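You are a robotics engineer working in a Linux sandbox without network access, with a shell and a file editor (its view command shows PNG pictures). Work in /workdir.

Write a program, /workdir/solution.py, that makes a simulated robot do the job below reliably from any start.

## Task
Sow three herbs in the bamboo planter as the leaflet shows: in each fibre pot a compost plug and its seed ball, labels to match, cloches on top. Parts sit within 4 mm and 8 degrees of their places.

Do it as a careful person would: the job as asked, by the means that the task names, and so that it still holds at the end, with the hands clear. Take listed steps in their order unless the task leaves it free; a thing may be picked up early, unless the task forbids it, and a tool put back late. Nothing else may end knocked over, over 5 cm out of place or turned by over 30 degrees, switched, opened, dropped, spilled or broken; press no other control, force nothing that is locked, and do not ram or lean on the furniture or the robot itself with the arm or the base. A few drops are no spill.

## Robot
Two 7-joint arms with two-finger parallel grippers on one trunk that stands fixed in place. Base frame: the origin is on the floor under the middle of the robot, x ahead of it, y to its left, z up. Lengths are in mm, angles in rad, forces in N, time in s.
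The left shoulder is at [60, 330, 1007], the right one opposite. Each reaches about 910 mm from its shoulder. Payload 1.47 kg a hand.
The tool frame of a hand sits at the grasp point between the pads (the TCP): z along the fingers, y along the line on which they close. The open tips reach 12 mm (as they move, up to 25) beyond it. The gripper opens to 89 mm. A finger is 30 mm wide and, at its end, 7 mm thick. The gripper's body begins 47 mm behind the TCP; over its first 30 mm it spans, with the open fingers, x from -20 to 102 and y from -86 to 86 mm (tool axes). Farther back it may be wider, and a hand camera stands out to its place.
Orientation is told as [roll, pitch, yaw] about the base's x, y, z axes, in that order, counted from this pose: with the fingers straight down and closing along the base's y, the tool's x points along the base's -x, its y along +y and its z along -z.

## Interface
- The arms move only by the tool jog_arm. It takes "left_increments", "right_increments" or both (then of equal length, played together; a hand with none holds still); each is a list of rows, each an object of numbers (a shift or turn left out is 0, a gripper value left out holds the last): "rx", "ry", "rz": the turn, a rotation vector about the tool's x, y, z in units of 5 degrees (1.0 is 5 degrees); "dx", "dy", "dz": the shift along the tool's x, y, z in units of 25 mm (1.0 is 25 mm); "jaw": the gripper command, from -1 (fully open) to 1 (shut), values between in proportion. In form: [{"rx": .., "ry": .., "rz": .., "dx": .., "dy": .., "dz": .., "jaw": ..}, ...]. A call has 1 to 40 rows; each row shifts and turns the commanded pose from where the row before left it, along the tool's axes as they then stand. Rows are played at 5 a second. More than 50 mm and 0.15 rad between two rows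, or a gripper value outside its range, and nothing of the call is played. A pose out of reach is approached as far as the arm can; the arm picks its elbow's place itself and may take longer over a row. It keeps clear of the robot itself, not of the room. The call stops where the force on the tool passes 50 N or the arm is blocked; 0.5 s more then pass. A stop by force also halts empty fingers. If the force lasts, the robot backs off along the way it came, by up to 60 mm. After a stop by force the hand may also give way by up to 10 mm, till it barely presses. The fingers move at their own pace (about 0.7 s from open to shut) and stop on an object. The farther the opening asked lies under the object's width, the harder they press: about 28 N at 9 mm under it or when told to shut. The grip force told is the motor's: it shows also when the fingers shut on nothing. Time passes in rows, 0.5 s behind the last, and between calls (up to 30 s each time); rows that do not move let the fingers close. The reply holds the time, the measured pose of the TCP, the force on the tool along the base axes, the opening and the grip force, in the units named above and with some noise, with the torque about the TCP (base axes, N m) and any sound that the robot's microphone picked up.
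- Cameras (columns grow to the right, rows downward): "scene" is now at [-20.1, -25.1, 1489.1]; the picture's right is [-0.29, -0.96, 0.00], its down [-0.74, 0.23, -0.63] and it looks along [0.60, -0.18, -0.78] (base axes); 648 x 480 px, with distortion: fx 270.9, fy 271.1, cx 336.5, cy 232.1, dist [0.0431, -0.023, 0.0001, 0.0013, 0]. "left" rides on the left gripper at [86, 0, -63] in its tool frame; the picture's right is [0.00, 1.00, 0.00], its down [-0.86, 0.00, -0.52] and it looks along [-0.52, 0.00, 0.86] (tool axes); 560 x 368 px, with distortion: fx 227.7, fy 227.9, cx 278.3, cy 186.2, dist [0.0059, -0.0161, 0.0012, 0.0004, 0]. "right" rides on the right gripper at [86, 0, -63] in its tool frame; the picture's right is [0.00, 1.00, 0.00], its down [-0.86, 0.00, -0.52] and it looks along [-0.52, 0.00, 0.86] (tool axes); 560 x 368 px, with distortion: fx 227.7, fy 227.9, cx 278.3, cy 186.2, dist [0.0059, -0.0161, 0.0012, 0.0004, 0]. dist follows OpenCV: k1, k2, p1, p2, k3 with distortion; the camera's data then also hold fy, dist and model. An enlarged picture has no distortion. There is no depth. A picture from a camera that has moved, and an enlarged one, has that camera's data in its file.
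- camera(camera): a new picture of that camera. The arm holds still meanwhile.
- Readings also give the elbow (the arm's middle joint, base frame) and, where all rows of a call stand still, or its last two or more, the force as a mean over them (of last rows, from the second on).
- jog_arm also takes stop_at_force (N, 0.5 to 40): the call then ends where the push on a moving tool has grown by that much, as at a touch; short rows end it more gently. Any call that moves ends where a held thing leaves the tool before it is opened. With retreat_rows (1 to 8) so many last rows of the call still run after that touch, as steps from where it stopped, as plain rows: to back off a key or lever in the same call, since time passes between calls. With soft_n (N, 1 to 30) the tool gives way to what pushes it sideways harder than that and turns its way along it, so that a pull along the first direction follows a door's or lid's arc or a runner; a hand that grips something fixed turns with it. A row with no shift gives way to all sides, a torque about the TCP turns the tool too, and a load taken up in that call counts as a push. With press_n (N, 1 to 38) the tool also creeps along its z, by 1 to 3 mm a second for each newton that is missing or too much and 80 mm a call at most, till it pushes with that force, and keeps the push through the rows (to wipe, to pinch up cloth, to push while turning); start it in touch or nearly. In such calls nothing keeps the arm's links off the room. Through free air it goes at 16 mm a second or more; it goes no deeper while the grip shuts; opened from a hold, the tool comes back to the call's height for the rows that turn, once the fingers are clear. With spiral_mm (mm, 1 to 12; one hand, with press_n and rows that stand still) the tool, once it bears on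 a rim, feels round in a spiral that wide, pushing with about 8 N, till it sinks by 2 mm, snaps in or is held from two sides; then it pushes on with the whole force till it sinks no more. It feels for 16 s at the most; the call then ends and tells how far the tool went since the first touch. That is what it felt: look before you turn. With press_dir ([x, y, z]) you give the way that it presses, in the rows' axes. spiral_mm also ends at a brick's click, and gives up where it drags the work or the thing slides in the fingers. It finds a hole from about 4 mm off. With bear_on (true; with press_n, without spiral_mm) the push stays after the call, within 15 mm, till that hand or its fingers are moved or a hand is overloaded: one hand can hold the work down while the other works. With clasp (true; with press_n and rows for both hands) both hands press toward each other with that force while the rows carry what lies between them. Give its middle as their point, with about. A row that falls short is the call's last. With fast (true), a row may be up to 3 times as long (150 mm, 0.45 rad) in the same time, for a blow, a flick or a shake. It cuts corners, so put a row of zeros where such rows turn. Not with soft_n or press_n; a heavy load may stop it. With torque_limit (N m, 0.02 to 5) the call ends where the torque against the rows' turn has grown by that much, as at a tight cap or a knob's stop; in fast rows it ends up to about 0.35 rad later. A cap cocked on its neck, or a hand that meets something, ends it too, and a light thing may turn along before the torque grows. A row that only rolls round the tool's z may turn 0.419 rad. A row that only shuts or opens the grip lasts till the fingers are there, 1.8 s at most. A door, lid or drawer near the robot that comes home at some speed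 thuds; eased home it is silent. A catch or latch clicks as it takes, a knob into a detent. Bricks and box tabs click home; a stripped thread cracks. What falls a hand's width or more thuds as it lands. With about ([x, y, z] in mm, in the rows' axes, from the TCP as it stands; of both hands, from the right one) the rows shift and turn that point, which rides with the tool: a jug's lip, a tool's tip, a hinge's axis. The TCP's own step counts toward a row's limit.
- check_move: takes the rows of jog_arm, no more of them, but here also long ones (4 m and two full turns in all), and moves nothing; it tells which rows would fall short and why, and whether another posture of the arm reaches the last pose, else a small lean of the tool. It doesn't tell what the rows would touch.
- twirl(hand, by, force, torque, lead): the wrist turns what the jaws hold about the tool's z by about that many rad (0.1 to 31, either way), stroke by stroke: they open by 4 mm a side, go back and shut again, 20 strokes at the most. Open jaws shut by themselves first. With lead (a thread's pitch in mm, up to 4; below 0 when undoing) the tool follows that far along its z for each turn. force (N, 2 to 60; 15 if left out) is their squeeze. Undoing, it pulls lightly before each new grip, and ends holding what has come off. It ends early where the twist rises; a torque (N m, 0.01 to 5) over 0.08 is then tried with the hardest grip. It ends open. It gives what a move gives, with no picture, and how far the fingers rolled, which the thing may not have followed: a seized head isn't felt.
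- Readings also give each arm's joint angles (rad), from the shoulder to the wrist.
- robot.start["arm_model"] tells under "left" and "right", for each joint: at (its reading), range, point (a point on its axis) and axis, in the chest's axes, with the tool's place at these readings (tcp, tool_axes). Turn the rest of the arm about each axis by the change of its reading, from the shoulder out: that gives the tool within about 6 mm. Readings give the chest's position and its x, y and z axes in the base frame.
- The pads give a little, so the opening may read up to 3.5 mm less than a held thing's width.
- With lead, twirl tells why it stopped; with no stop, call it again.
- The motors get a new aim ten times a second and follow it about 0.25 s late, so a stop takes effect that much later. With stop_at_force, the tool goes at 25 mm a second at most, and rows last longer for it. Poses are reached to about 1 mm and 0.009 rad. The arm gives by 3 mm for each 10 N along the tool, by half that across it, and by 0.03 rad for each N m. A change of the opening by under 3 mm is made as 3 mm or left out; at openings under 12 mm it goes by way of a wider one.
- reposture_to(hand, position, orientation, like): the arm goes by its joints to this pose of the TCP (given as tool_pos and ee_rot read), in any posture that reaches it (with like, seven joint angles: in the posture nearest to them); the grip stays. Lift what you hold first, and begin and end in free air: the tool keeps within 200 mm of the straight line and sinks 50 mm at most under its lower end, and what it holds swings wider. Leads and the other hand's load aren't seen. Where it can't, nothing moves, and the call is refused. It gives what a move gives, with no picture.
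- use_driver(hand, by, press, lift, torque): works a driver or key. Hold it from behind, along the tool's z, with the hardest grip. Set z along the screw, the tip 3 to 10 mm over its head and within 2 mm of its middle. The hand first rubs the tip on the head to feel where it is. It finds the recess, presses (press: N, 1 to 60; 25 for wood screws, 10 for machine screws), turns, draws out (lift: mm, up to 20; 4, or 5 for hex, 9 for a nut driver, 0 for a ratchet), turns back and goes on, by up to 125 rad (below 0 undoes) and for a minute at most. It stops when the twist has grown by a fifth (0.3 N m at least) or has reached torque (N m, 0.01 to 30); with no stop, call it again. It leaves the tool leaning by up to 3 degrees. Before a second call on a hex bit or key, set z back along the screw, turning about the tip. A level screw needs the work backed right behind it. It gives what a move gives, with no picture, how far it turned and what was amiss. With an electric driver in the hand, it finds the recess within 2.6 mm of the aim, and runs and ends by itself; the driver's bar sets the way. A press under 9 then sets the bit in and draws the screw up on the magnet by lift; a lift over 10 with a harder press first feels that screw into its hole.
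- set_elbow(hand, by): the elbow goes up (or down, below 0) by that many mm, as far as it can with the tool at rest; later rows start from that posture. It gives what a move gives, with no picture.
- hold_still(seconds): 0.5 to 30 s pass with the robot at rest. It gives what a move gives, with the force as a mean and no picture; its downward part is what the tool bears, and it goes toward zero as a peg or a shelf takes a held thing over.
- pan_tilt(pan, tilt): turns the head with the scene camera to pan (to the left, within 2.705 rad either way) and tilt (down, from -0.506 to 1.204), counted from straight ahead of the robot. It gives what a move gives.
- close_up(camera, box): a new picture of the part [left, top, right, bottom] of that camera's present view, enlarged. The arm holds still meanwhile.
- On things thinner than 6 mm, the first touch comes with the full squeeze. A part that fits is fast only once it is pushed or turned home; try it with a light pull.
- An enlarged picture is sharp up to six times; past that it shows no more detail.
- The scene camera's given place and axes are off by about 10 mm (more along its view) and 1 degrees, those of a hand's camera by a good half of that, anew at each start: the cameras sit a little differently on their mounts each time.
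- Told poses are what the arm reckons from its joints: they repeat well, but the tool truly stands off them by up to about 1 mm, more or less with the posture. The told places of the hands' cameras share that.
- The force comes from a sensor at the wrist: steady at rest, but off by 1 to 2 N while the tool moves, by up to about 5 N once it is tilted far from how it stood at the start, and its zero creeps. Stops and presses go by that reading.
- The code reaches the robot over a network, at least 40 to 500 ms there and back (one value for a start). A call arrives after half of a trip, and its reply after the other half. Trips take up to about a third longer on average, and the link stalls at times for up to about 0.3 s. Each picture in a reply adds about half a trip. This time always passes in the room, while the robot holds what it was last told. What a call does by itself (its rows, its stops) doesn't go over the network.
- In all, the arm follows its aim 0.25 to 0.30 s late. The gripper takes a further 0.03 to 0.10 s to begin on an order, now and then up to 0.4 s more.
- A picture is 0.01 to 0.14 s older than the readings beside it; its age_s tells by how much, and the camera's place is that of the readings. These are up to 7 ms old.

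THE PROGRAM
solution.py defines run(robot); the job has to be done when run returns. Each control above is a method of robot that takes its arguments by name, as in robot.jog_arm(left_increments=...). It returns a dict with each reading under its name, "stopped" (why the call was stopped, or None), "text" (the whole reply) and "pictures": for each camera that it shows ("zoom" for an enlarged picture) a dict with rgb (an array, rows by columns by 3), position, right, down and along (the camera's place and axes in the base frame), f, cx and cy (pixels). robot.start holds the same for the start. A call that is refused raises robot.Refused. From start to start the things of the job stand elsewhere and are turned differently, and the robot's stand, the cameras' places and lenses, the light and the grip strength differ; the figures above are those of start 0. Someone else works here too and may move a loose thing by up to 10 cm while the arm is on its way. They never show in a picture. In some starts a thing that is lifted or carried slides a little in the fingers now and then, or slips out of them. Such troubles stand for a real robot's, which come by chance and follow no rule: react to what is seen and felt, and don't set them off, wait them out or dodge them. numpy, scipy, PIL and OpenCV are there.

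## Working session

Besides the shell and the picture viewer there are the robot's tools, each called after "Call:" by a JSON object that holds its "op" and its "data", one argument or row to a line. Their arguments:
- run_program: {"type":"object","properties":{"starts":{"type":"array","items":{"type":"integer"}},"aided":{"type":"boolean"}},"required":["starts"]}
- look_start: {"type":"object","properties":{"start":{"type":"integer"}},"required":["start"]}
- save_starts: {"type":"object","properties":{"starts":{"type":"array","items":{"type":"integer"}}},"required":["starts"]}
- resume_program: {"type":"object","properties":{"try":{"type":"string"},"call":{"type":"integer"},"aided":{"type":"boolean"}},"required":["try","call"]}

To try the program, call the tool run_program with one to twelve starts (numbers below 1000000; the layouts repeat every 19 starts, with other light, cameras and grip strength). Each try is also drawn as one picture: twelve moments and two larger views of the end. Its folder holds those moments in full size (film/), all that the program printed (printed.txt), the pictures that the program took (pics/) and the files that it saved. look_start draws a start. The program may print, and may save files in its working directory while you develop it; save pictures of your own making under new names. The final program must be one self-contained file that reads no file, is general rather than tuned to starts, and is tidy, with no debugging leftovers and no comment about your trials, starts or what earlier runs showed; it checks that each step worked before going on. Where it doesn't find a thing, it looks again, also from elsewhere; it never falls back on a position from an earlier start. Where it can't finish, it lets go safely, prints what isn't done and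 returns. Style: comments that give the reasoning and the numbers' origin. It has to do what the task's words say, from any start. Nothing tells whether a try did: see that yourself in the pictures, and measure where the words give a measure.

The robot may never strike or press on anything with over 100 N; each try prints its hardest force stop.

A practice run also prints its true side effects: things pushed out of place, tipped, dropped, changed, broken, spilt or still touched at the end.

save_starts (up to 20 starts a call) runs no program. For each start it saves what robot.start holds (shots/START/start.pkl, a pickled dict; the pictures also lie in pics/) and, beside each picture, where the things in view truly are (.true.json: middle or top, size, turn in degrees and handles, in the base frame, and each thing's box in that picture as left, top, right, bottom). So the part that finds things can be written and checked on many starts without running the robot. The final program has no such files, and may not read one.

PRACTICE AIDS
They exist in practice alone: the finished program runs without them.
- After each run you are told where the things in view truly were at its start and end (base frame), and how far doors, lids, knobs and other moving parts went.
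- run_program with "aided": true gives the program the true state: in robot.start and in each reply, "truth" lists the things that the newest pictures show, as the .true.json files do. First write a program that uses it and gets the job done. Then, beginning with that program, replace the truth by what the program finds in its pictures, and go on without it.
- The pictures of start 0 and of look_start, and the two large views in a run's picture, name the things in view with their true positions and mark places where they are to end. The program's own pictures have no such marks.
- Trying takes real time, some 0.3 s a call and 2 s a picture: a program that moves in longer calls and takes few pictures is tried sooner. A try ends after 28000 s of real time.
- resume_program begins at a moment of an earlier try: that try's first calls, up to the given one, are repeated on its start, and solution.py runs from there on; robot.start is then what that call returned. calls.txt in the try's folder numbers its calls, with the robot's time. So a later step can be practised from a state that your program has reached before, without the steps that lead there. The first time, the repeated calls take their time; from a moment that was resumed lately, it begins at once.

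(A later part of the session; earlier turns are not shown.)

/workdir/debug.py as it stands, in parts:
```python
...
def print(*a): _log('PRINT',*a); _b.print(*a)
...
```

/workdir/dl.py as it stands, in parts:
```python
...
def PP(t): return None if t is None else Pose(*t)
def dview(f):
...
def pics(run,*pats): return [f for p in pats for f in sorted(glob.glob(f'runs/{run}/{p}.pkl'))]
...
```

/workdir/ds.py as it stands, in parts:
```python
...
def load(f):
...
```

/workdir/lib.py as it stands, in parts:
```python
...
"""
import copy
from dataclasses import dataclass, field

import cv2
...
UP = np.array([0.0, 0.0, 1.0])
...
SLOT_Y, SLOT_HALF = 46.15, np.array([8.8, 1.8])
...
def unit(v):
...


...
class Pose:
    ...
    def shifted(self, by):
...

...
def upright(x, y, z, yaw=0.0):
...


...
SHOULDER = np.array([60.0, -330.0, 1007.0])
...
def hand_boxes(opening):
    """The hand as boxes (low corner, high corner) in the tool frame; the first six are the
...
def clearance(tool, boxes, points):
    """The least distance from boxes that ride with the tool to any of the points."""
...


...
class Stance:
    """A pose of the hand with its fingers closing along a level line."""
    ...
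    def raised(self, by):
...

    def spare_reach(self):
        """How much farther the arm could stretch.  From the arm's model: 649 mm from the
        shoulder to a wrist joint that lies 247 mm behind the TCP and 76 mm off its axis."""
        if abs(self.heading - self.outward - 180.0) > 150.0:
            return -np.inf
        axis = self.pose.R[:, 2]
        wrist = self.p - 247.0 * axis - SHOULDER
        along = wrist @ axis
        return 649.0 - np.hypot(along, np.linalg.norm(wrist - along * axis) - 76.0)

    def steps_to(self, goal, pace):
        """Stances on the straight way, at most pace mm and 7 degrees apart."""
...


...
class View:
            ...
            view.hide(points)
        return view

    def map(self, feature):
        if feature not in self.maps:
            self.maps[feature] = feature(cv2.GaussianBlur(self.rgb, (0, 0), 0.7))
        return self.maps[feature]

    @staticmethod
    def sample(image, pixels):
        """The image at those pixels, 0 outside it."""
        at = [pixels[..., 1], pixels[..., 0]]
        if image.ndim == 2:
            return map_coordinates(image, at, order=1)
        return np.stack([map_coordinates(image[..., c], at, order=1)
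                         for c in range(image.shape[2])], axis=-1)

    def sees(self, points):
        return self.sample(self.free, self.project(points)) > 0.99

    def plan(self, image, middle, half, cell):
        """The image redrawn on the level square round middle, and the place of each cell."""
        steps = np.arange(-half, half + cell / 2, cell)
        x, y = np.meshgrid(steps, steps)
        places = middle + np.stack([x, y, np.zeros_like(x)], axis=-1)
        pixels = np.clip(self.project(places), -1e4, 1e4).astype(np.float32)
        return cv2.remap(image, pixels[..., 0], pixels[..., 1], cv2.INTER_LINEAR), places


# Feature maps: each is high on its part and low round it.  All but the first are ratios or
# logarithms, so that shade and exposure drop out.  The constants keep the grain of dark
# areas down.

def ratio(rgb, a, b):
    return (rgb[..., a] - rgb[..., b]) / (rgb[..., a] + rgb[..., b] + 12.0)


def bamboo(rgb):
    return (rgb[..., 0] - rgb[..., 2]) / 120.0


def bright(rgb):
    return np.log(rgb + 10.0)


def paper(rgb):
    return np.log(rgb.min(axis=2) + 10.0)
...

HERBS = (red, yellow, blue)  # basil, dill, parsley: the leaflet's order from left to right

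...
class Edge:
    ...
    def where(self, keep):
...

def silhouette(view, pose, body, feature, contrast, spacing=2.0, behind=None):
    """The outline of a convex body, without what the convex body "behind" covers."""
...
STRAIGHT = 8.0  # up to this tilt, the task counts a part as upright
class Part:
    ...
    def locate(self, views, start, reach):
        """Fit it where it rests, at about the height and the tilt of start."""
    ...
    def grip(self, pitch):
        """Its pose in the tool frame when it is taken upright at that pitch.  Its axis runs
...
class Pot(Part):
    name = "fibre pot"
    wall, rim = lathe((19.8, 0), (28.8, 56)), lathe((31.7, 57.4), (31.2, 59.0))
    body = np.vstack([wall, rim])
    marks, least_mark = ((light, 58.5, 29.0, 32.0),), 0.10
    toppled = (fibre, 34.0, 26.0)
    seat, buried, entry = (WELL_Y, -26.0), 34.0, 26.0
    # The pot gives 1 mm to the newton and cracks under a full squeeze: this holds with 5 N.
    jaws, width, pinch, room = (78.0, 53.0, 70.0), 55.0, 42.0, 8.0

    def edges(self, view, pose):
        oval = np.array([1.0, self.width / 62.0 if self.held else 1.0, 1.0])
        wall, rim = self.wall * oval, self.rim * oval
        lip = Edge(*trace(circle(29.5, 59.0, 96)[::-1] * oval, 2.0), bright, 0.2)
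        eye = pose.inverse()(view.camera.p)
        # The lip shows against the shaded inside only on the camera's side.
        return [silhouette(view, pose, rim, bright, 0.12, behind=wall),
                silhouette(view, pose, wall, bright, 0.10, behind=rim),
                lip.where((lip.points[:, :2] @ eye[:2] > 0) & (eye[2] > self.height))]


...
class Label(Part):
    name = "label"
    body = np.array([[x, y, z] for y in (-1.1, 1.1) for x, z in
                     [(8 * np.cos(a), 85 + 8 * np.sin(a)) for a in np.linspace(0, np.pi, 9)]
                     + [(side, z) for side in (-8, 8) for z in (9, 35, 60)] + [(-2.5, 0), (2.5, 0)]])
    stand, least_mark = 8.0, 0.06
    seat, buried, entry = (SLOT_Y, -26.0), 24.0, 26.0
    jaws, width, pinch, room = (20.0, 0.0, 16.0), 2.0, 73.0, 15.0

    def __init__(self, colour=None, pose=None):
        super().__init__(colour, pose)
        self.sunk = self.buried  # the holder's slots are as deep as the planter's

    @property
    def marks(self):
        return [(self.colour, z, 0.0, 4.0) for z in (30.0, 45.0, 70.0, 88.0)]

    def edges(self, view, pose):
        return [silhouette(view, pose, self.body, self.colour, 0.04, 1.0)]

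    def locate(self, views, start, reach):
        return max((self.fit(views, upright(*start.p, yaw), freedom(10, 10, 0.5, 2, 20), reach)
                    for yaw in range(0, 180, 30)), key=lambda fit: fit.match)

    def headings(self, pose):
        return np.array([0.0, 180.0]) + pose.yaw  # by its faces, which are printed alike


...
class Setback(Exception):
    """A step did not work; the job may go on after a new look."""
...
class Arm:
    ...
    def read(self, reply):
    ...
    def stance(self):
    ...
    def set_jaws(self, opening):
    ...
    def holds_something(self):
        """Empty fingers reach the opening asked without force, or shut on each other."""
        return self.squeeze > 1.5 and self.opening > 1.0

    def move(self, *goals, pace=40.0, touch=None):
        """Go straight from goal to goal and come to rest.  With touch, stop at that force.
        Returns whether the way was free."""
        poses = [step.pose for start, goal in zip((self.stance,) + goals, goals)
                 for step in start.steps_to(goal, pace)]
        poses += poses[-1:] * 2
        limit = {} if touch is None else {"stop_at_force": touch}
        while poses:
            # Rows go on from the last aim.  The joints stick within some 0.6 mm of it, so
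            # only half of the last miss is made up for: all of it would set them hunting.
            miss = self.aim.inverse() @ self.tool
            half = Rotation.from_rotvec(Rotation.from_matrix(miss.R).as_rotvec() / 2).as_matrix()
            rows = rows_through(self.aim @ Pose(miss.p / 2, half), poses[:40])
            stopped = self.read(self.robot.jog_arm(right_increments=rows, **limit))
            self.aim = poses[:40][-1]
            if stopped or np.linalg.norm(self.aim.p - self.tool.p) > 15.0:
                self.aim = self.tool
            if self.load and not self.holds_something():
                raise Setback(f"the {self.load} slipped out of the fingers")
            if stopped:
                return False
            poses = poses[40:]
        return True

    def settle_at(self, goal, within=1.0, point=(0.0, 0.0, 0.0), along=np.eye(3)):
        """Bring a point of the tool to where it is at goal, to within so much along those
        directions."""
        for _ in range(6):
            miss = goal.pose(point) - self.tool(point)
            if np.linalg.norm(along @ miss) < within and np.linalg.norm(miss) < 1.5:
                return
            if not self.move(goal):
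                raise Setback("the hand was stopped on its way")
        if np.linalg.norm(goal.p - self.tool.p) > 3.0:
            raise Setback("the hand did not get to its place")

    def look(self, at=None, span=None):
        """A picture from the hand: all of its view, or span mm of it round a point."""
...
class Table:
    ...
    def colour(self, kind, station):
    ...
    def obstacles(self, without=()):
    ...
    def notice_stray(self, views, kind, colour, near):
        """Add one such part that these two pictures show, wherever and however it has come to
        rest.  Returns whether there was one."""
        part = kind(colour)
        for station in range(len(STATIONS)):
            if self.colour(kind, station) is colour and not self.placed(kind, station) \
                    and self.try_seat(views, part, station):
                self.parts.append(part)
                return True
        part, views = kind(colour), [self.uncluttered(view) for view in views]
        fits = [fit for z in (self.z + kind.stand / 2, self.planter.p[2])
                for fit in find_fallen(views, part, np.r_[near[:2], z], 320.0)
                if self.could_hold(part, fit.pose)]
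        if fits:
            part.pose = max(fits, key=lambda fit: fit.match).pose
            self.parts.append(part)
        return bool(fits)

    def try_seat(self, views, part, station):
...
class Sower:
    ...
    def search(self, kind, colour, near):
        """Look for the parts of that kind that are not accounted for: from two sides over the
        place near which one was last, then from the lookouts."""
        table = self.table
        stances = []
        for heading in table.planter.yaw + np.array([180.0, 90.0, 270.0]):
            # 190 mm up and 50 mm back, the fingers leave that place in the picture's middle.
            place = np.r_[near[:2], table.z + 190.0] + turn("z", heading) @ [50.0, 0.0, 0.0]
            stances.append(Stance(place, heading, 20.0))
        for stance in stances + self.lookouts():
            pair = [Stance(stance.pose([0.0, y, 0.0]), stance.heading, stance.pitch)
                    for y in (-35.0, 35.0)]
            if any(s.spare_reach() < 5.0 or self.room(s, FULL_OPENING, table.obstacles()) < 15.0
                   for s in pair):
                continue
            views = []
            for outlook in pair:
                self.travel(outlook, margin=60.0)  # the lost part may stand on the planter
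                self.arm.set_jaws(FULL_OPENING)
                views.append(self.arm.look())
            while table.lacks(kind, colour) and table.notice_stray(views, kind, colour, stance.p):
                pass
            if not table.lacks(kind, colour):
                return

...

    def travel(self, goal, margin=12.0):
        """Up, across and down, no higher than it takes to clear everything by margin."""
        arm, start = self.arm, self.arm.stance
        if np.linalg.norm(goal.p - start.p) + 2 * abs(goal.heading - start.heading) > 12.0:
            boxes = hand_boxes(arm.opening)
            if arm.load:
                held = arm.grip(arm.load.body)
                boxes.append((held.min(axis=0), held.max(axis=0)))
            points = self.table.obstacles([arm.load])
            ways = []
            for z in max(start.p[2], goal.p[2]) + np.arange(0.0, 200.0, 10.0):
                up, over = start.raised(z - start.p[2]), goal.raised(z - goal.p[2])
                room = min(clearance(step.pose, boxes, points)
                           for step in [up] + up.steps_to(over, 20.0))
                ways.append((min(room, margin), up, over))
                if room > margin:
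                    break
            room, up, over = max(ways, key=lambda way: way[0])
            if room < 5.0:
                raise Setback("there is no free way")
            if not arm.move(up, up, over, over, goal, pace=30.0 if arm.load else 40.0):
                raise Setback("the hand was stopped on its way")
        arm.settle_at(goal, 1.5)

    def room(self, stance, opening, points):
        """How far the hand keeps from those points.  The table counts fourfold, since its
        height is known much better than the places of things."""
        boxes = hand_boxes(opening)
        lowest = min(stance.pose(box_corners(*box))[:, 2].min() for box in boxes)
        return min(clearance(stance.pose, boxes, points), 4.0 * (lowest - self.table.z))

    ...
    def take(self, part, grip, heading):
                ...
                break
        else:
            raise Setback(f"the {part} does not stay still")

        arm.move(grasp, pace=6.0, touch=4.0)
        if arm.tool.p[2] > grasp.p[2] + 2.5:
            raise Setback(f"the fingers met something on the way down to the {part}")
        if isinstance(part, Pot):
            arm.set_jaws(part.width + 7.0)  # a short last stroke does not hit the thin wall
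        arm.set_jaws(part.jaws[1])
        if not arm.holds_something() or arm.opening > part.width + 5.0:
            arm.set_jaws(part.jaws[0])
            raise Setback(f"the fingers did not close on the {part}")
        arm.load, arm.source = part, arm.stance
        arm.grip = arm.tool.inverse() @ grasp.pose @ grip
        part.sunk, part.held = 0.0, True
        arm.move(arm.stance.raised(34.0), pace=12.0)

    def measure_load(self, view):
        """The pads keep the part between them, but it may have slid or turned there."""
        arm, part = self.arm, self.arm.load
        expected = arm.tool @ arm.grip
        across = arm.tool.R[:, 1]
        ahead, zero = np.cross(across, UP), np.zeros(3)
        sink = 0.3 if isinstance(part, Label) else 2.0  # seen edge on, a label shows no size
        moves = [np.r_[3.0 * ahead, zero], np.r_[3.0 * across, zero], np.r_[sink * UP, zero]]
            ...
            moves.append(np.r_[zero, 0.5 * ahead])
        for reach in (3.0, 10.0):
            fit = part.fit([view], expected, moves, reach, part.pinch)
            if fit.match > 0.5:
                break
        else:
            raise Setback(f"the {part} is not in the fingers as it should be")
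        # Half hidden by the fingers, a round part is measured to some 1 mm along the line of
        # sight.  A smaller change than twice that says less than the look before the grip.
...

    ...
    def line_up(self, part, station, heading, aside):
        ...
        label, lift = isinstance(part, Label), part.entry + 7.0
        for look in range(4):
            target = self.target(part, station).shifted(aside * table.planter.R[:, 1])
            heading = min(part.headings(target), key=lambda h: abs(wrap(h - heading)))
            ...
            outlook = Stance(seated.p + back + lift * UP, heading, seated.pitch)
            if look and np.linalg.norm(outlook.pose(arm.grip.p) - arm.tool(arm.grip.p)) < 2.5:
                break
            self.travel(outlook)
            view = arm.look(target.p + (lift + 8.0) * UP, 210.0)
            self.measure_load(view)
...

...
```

View /workdir/m0.png

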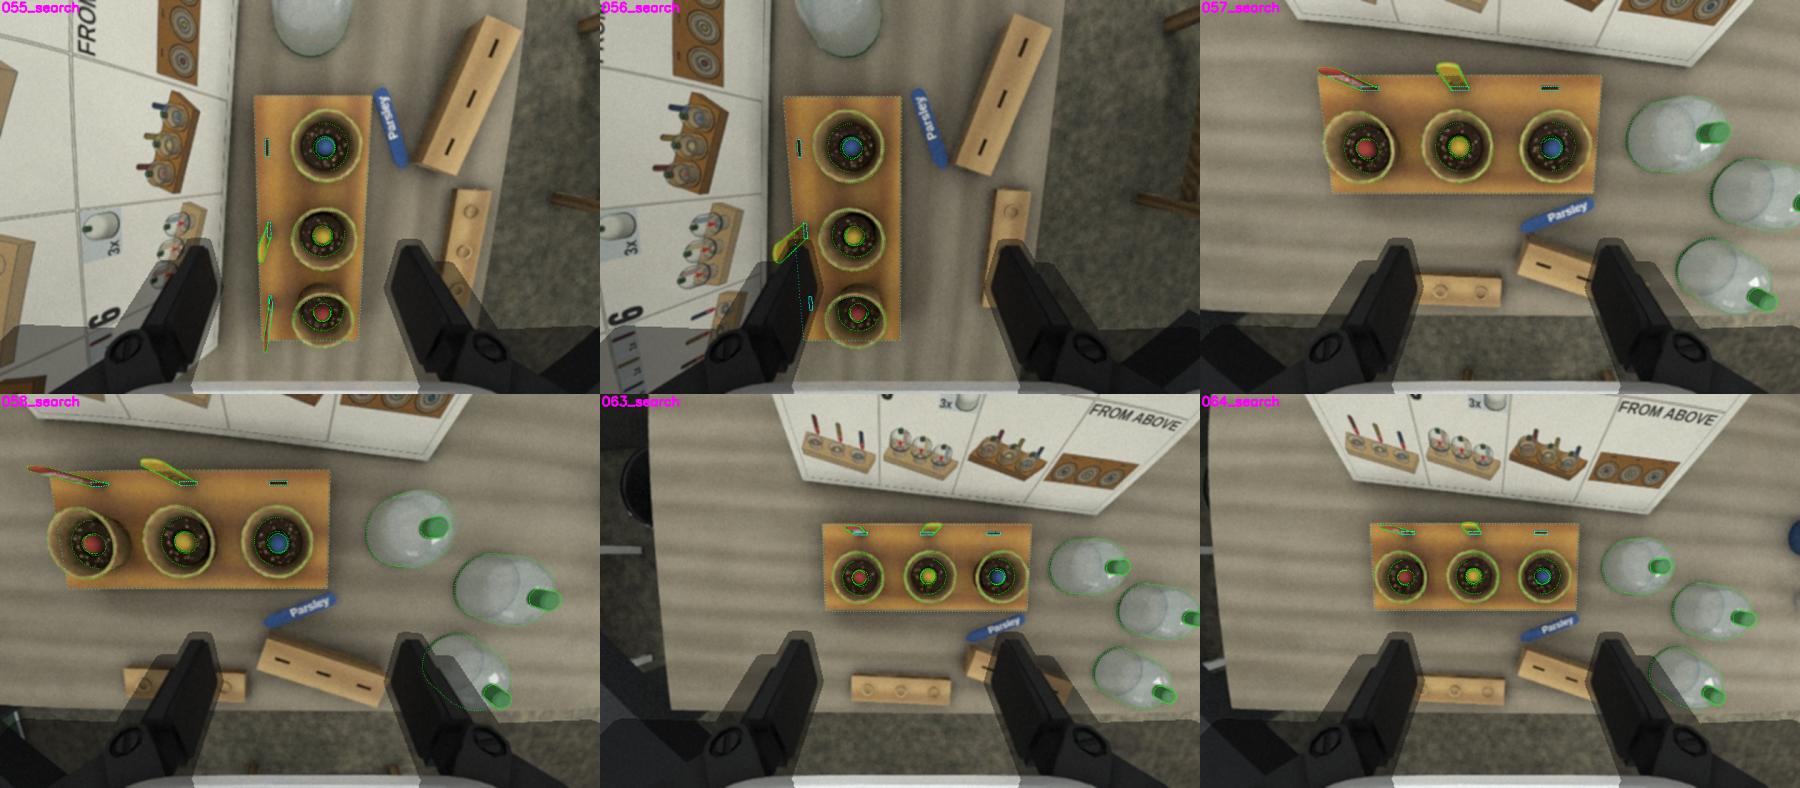

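```bash
cd /workdir && python - <<'E'
import re
def sub(f,a,b):
    s=open(f).read(); assert s.count(a)==1,(f,a,s.count(a)); open(f,'w').write(s.replace(a,b))
A,B,C,D,J=['src/%s.py'%n for n in('a_head','b_view','c_parts','d_arm','e_job')]
sub(A,"import copy\n","import copy\nimport functools\n")
sub(B,'''def bright(rgb):
    return np.log(rgb + 10.0)
''','''def tan(rgb):
    """A pot is brighter than what lies round it in some channel, or warmer in colour."""
    return np.dstack([np.log(rgb + 10.0), 1.5 * ratio(rgb, 0, 2)])
''')
sub(B,'''HERBS = (red''','''@functools.cache
def unprinted(colour):
    """That colour's map with a label's lettering filled in; its strokes are under 9 px wide."""
    stamp = cv2.getStructuringElement(cv2.MORPH_ELLIPSE, (11, 11))
    return lambda rgb: cv2.morphologyEx(colour(rgb), cv2.MORPH_CLOSE, stamp)


HERBS = (red''')
s=open(C).read().replace("bright,","tan,"); open(C,'w').write(s)
sub(C,'''    # The pot gives 1 mm to the newton and cracks under a full squeeze: this holds with 5 N.
    jaws, width, pinch, room = (78.0, 53.0, 70.0), 55.0, 42.0, 8.0''','''    # The rim gives 1.3 mm to the newton and cracks at 47 mm.  This holds it at 51 mm with 8 N.
    jaws, width, pinch, room = (78.0, 48.5, 70.0), 51.0, 35.0, 4.0''')
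sub(C,'''    seat, buried, entry = (SLOT_Y, -26.0), 24.0, 26.0''','''    seat, buried, entry = (SLOT_Y, -26.0), 26.0, 26.0''')
sub(C,'''        self.sunk = self.buried  # the holder's slots are as deep as the planter's''','''        self.sunk = 22.0  # in the block that holds the labels''')
sub(C,'''        return [silhouette(view, pose, self.body, self.colour, 0.04, 1.0)]
''','''        shown = np.maximum(self.body, [-np.inf, -np.inf, self.sunk])
        shape = silhouette(view, pose, shown, unprinted(self.colour), 0.04, 1.0)
        # Seen edge on, only its two short ends tell where it is along the line of sight.
        return [shape, shape.where(np.repeat(np.flatnonzero(abs(shape.ahead[:, 1]) > 0.8), 6))]
''')
sub(D,'''            if stopped or np.linalg.norm(self.aim.p - self.tool.p) > 15.0:
                self.aim = self.tool
            if self.load and not self.holds_something():
                raise Setback(f"the {self.load} slipped out of the fingers")
            if stopped:
                return False''','''            stopped = stopped or np.linalg.norm(self.aim.p - self.tool.p) > 15.0
            if stopped:
                self.aim = self.tool
            if self.load and not self.holds_something():
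                raise Setback(f"the {self.load} slipped out of the fingers")
            if stopped:
                return False''')
sub(D,'''            if np.linalg.norm(along @ miss) < within and np.linalg.norm(miss) < 1.5:
                return''','''            if np.linalg.norm(along @ miss) < within and np.linalg.norm(miss) < 1.5 \\
                    and np.linalg.norm(goal.p - self.tool.p) < 1.5:
                return''')
sub(D,'''        """Empty fingers reach the opening asked without force, or shut on each other."""
        return self.squeeze > 1.5 and self.opening > 1.0''','''        """Empty fingers reach the opening asked without force, or shut on each other.  A soft
        pot can make the force flicker, so a low reading is taken again."""
        if self.squeeze < 1.5:
            self.read(self.robot.hold_still(seconds=0.5))
        return self.squeeze > 1.5 and self.opening > 1.0''')
s=open(J).read()
i,j=s.index('    def travel(self'),s.index('    def room(self')
s=s[:i]+'''    @staticmethod
    def ways(start, goal):
        """Ways up, across and down, the shortest first.  Some bow towards the shoulder, which
        leads round the leaflet and keeps a high way within reach."""
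        for extra, bow in sorted(itertools.product(range(0, 200, 10), (0, 80, 160)),
                                 key=lambda way: 2.0 * way[0] + way[1]):
            z = max(start.p[2], goal.p[2]) + extra
            up, over = start.raised(z - start.p[2]), goal.raised(z - goal.p[2])
            middle = (up.p + over.p) / 2
            middle += bow * unit((SHOULDER - middle) * [1.0, 1.0, 0.0])
            yield up, Stance(middle, (up.heading + over.heading) / 2, (up.pitch + over.pitch) / 2), over

    def travel(self, goal, margin=12.0):
        """Go there by the shortest way that clears everything by margin, or else by the most."""
        arm, start = self.arm, self.arm.stance
        if np.linalg.norm(goal.p - start.p) + 2 * abs(goal.heading - start.heading) > 12.0:
            boxes = hand_boxes(arm.opening)
            if arm.load:
                held = arm.grip(arm.load.body)
                boxes.append((held.min(axis=0), held.max(axis=0)))
            points = self.table.obstacles([arm.load])
            most, best = 5.0, None
            for up, middle, over in self.ways(start, goal):
                steps = up.steps_to(middle, 20.0) + middle.steps_to(over, 20.0)
                if min(step.spare_reach() for step in steps) < 0.0:
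                    continue
                room = min(clearance(step.pose, boxes, points) for step in [up] + steps)
                if room > most + 1.0:
                    most, best = room, (up, up, middle, over, over, goal)
                if most > margin:
                    break
            if best is None:
                raise Setback("there is no free way")
            if not arm.move(*best, pace=30.0 if arm.load else 40.0):
                raise Setback("the hand was stopped on its way")
        arm.settle_at(goal, 1.5)

'''+s[j:]
open(J,'w').write(s)
sub(A,"import functools\n","import functools\nimport itertools\n")
sub(J,'''            part.pose = max(fits, key=lambda fit: fit.match).pose
            self.parts.append(part)
        return bool(fits)
''','''            part.pose = self.at_rest(part, max(fits, key=lambda fit: fit.match).pose)
            self.parts.append(part)
        return bool(fits)

    def at_rest(self, part, pose):
        """A pose that was measured from afar, set right on the level that the part rests on."""
        if pose.tilt < STRAIGHT and not isinstance(part, Label):
            pose = upright(*pose([0.0, 0.0, part.height / 2]) - part.height / 2 * UP)
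        gaps = np.array([self.z, self.z + part.stand, self.planter.p[2]]) \\
            - pose(part.body)[:, 2].min()
        gap = min(gaps, key=abs)
        return pose.shifted(gap * UP) if abs(gap) < 6.0 else pose
''')
sub(J,'''        for _ in range(6):
            above = part.pose(part.body)[:, 2].max() - part.pose([0.0, 0.0, part.pinch])[2]
            self.travel(grasp.raised(above + 18.0))
            fit = part.locate([arm.look(part.middle, 150.0)], part.pose, 8.0)
''','''        hover = 18.0 + part.pose(part.body)[:, 2].max() - part.pose([0.0, 0.0, part.pinch])[2]
        slanting = []
        if isinstance(part, Label):  # a look at its face tells how it is turned and how it leans
            points = self.table.obstacles()
            self.travel(max((grasp.raised(hover).aside(by) for by in (-60.0, 60.0)),
                            key=lambda s: min(s.spare_reach(), self.room(s, arm.opening, points))))
            slanting.append(arm.look(part.middle, 170.0))
        for _ in range(6):
            self.travel(grasp.raised(hover))
            fit = part.locate([arm.look(part.middle, 150.0)] + slanting, part.pose, 8.0)
''')
sub(J,"arm.set_jaws(part.width + 7.0)  #","arm.set_jaws(62.0)  #")
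sub(J,'''        arm.move(arm.stance.raised(34.0), pace=12.0)
''','''        if not arm.move(arm.stance.raised(34.0), pace=12.0):
            raise Setback(f"the {part} did not come up with the hand")
''')
sub(J,'''        for reach in (3.0, 10.0):
            fit = part.fit([view], expected, moves, reach, part.pinch)
            if fit.match > 0.5:
                break
        else:
            raise Setback(f"the {part} is not in the fingers as it should be")
''','''        fit = max((part.fit([view], expected, moves, reach, part.pinch) for reach in (3.0, 10.0)),
                  key=lambda fit: fit.match)
        if fit.match < 0.5:
            raise Setback(f"the {part} is not in the fingers as it should be")
''')
sub(J,'''        for look in range(4):
            target''','''        last = None
        for _ in range(4):
            target''')
sub(J,'''            if look and np.linalg.norm(outlook.pose(arm.grip.p) - arm.tool(arm.grip.p)) < 2.5:
                break
            self.travel(outlook)
''','''            if last and np.linalg.norm(outlook.pose(arm.grip.p) - last.pose(arm.grip.p)) < 2.5:
                break
            self.travel(outlook)
            last = outlook
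''')
sub(J,'''            pair = [Stance(stance.pose([0.0, y, 0.0]), stance.heading, stance.pitch)
                    for y in (-35.0, 35.0)]
''','''            pair = [stance.aside(-35.0), stance.aside(35.0)]
''')
sub(A,'''    def spare_reach(self):''','''    def aside(self, by):
        return Stance(self.pose([0.0, by, 0.0]), self.heading, self.pitch)

    def spare_reach(self):''')
E
cat > t_lab.py <<'E'
from dl import *
import time
def test(run,pat):
    for f in pics(run,pat):
        d,v=dview(f)
        T=[t for t in d['truth'] if 'label' in t['name'] and 'block' not in t['name']]
        if 'take' in f:
            p=min([p for p in d['P'] if isinstance(p,Label)],key=lambda p:np.linalg.norm((p.middle-d['pose'][0])[:2])); p.sunk=22
            fit=p.locate([v],p.pose,8.)
        else:
            p=[p for p in d['P'] if p.held][0]; tool=PP(d['pose']); across=tool.R[:,1]; ahead=np.cross(across,UP); z=np.zeros(3)
            moves=[np.r_[3*ahead,z],np.r_[3*across,z],np.r_[.3*UP,z],np.r_[z,3*across],np.r_[z,.5*ahead]]
            fits=[p.fit([v],p.pose,moves,r,p.pinch) for r in (3,10)]; fit=max(fits,key=lambda f:f.match)
        t=min(T,key=lambda t:np.linalg.norm(fit.pose([0,0,46.5])-t['centre']))
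        print(f[5:],p,f'm {fit.match:.2f} tilt {fit.pose.tilt:.1f}/{t["tilt"]} dyaw {(fit.pose.yaw-t["yaw"]+90)%180-90:.1f}',(fit.pose([0,0,46.5])-t['centre']).round(1))
for r in sys.argv[2:]: test(r,sys.argv[1])
E
python t_lab.py '0[4-7]*Label*[ep]' 014_start5 | cut -c1-130;  python t_lab.py '*Label_take' 014_start1 014_start2 014_start3 014_start6| cut -c1-130
python - <<'E'
import sys; sys.path.insert(0,'/workdir')
from dl import *
print(Stance(np.array([678.7,73.8,957]),180,10).spare_reach(),Stance(np.array([678.7,73.8,930]),180,10).spare_reach(),Stance(np.array([678.7,73.8,949]),180,10).spare_reach(),Stance(np.array([678.4,72.6,1008]),180,10).spare_reach())
for r in range(1,7):
  out=[]
  for f in pics(f'014_start{r}','*Pot_take'):
    d,v=dview(f); p=min([p for p in d['P'] if isinstance(p,Pot)],key=lambda p:np.linalg.norm((p.middle-d['pose'][0])[:2]))
    fit=p.locate([v],p.pose,8.); t=min([t for t in d['truth'] if 'pot' in t['name']],key=lambda t:np.linalg.norm(p.middle-t['centre']))
    out.append((round(fit.match,2),(fit.pose([0,0,29])-t['centre'])[:2].round(1).tolist()))
  print(out)
E
```

```text
014_start5/048_Label_take.pkl red label m 0.84 tilt 1.7/2 dyaw 1.0 [-1.1 -0.2 -1. ]
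014_start5/049_Label_take.pkl red label m 0.77 tilt 1.8/2 dyaw 6.0 [-1.6 -0.9 -1. ]
014_start5/050_Label0_line_up.pkl red label m 1.00 tilt 1.6/0 dyaw 0.0 [-1.7 -0.3 -2.1]
014_start5/051_Label0_line_up.pkl red label m 1.00 tilt 0.4/2 dyaw 0.0 [-0.6  0.3 -2. ]
014_start5/053_Label_take.pkl yellow label m 0.00 tilt 0.0/4 dyaw 28.0 [-10.3 -12.1  -1. ]
014_start5/056_Label_take.pkl yellow label m 0.94 tilt 4.0/4 dyaw 0.5 [-0.2 -0.4  0.8]
014_start5/057_Label1_line_up.pkl yellow label m 1.00 tilt 0.3/0 dyaw -0.4 [-1.5 -0.5 -0.2]
014_start5/059_Label_take.pkl blue label m 0.00 tilt 0.0/6 dyaw 29.0 [15.3 16.9 -2. ]
014_start5/062_Label_take.pkl blue label m 0.99 tilt 6.4/6 dyaw -0.3 [ 0.1 -0.1 -0.3]
014_start5/063_Label_take.pkl blue label m 0.93 tilt 2.0/6 dyaw 2.0 [-4.2  1.1 -0.3]
014_start5/064_Label2_line_up.pkl blue label m 1.00 tilt 3.2/5 dyaw 0.5 [-0.2 -0.6  0.2]
014_start5/065_Label2_line_up.pkl blue label m 1.00 tilt 3.5/5 dyaw -0.0 [ 0.2 -1.   0.2]
014_start5/066_Label2_line_up.pkl blue label m 1.00 tilt 3.5/5 dyaw 0.4 [-0.1 -0.3  0.1]
014_start5/067_Label2_line_up.pkl blue label m 1.00 tilt 3.1/5 dyaw 0.2 [-0.5 -1.1 -0. ]
014_start5/068_Label2_line_up.pkl blue label m 1.00 tilt 2.2/4 dyaw 0.2 [-0.6 -0.6  0. ]
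014_start5/069_Label2_line_up.pkl blue label m 1.00 tilt 2.5/4 dyaw 0.1 [-0.3 -0.5  0.2]
014_start5/072_Label_take.pkl blue label m 0.93 tilt 0.6/6 dyaw 3.2 [ 1.5 -1.  -3.4]
014_start5/073_Label_take.pkl blue label m 0.93 tilt 0.3/6 dyaw 0.1 [-5.8  2.2 -3.4]
014_start5/074_Label2_line_up.pkl blue label m 1.00 tilt 3.9/6 dyaw -0.3 [-1.6  0.2 -3.3]
014_start5/075_Label2_line_up.pkl blue label m 1.00 tilt 3.6/5 dyaw -0.4 [-1.3  0.6 -2.7]
014_start5/076_Label2_line_up.pkl blue label m 1.00 tilt 3.8/5 dyaw -0.4 [-1.9  0.4 -3.1]
014_start5/077_Label2_line_up.pkl blue label m 1.00 tilt 3.2/4 dyaw -0.7 [-1.5  0.9 -3. ]
014_start5/078_Label2_line_up.pkl blue label m 1.00 tilt 3.4/4 dyaw -0.3 [-1.4  0.8 -2.7]
014_start5/079_Label2_line_up.pkl blue label m 1.00 tilt 3.0/4 dyaw -0.3 [-1.5  0.4 -3. ]
014_start1/053_Label_take.pkl red label m 0.89 tilt 1.6/2 dyaw -3.5 [-0.8  1.2 -0.3]
014_start1/054_Label_take.pkl red label m 0.92 tilt 1.6/2 dyaw -3.2 [-0.9  1.3 -0.3]
014_start1/057_Label_take.pkl yellow label m 0.96 tilt 2.0/2 dyaw 1.2 [-1.3  1.4 -0.3]
014_start1/058_Label_take.pkl yellow label m 0.96 tilt 2.1/2 dyaw 1.1 [-1.2  1.1 -0.3]
014_start1/061_Label_take.pkl blue label m 0.96 tilt 2.2/2 dyaw -0.4 [-1.7  1.6 -0.3]
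014_start1/062_Label_take.pkl blue label m 0.99 tilt 2.4/2 dyaw 0.5 [-1.7  1.2 -0.3]
014_start2/042_Label_take.pkl red label m 1.00 tilt 2.4/2 dyaw 0.8 [ 0.   0.3 -1. ]
014_start2/043_Label_take.pkl red label m 0.96 tilt 2.1/2 dyaw 2.6 [ 0.3  0.4 -0.9]
014_start2/046_Label_take.pkl yellow label m 0.98 tilt 2.2/2 dyaw 0.8 [-0.3  0.7 -0.9]
014_start2/047_Label_take.pkl yellow label m 1.00 tilt 2.4/2 dyaw -1.6 [ 0.1  0.4 -0.9]
014_start2/050_Label_take.pkl blue label m 1.00 tilt 2.2/2 dyaw -1.0 [-0.4  0.9 -0.9]
014_start2/051_Label_take.pkl blue label m 1.00 tilt 2.3/2 dyaw -0.3 [-0.4  0.8 -0.9]
014_start3/042_Label_take.pkl red label m 0.97 tilt 2.2/2 dyaw -0.4 [-0.7  0.6 -0.6]
014_start3/043_Label_take.pkl red label m 0.99 tilt 1.9/2 dyaw -0.9 [-0.5  0.5 -0.6]
014_start3/046_Label_take.pkl yellow label m 0.94 tilt 2.2/2 dyaw 1.0 [-0.4  0.4 -0.6]
014_start3/047_Label_take.pkl yellow label m 0.96 tilt 2.3/2 dyaw 1.1 [-0.2  0.2 -0.6]
014_start3/050_Label_take.pkl blue label m 0.98 tilt 2.1/2 dyaw -0.1 [-0.3  0.2 -0.6]
014_start3/051_Label_take.pkl blue label m 0.97 tilt 2.1/2 dyaw -0.9 [-0.6  0.4 -0.6]
014_start6/043_Label_take.pkl red label m 0.99 tilt 2.3/2 dyaw -0.3 [-0.3  0.7  0.4]
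014_start6/046_Label_take.pkl yellow label m 0.97 tilt 2.2/2 dyaw -0.6 [-0.2  0.6  0.4]
014_start6/047_Label_take.pkl yellow label m 0.96 tilt 2.2/2 dyaw -0.6 [-0.2  0.5  0.4]
014_start6/050_Label_take.pkl blue label m 0.99 tilt 2.2/2 dyaw 0.4 [0.5 0.6 0.4]
014_start6/051_Label_take.pkl blue label m 1.00 tilt 2.0/2 dyaw -0.3 [0.4 0.5 0.4]
-5.005172208728368 2.001472006095355 -2.8205097087753757 -20.134052936665057
[(0.07, [-23.7, 55.6]), (0.62, [-1.4, 0.1]), (0.9, [-2.3, 1.2]), (0.88, [-2.4, 0.8]), (0.7, [-0.2, -1.3]), (0.86, [-1.1, -0.0]), (0.6, [-1.2, -1.1])]
[(0.86, [-0.2, 0.4]), (0.89, [-0.7, 1.3]), (0.89, [-0.6, 0.2]), (0.89, [-0.2, 0.4])]
[(0.85, [-0.6, 0.8]), (0.04, [-27.5, -52.1]), (0.77, [0.4, -0.5]), (0.86, [-0.5, -0.2])]
[(0.87, [-0.7, 1.2]), (0.88, [-0.6, 1.2]), (0.85, [-1.4, 0.4]), (0.88, [-0.6, 0.3])]
[(0.89, [-1.0, 0.7]), (0.02, [-81.3, -59.4]), (0.89, [-0.8, -0.3]), (0.55, [-0.6, 0.0]), (0.67, [1.0, -1.1])]
[(0.87, [-0.4, 0.1]), (0.88, [-0.8, 0.1]), (0.87, [-0.7, 0.3]), (0.87, [-0.5, 0.2])]
```

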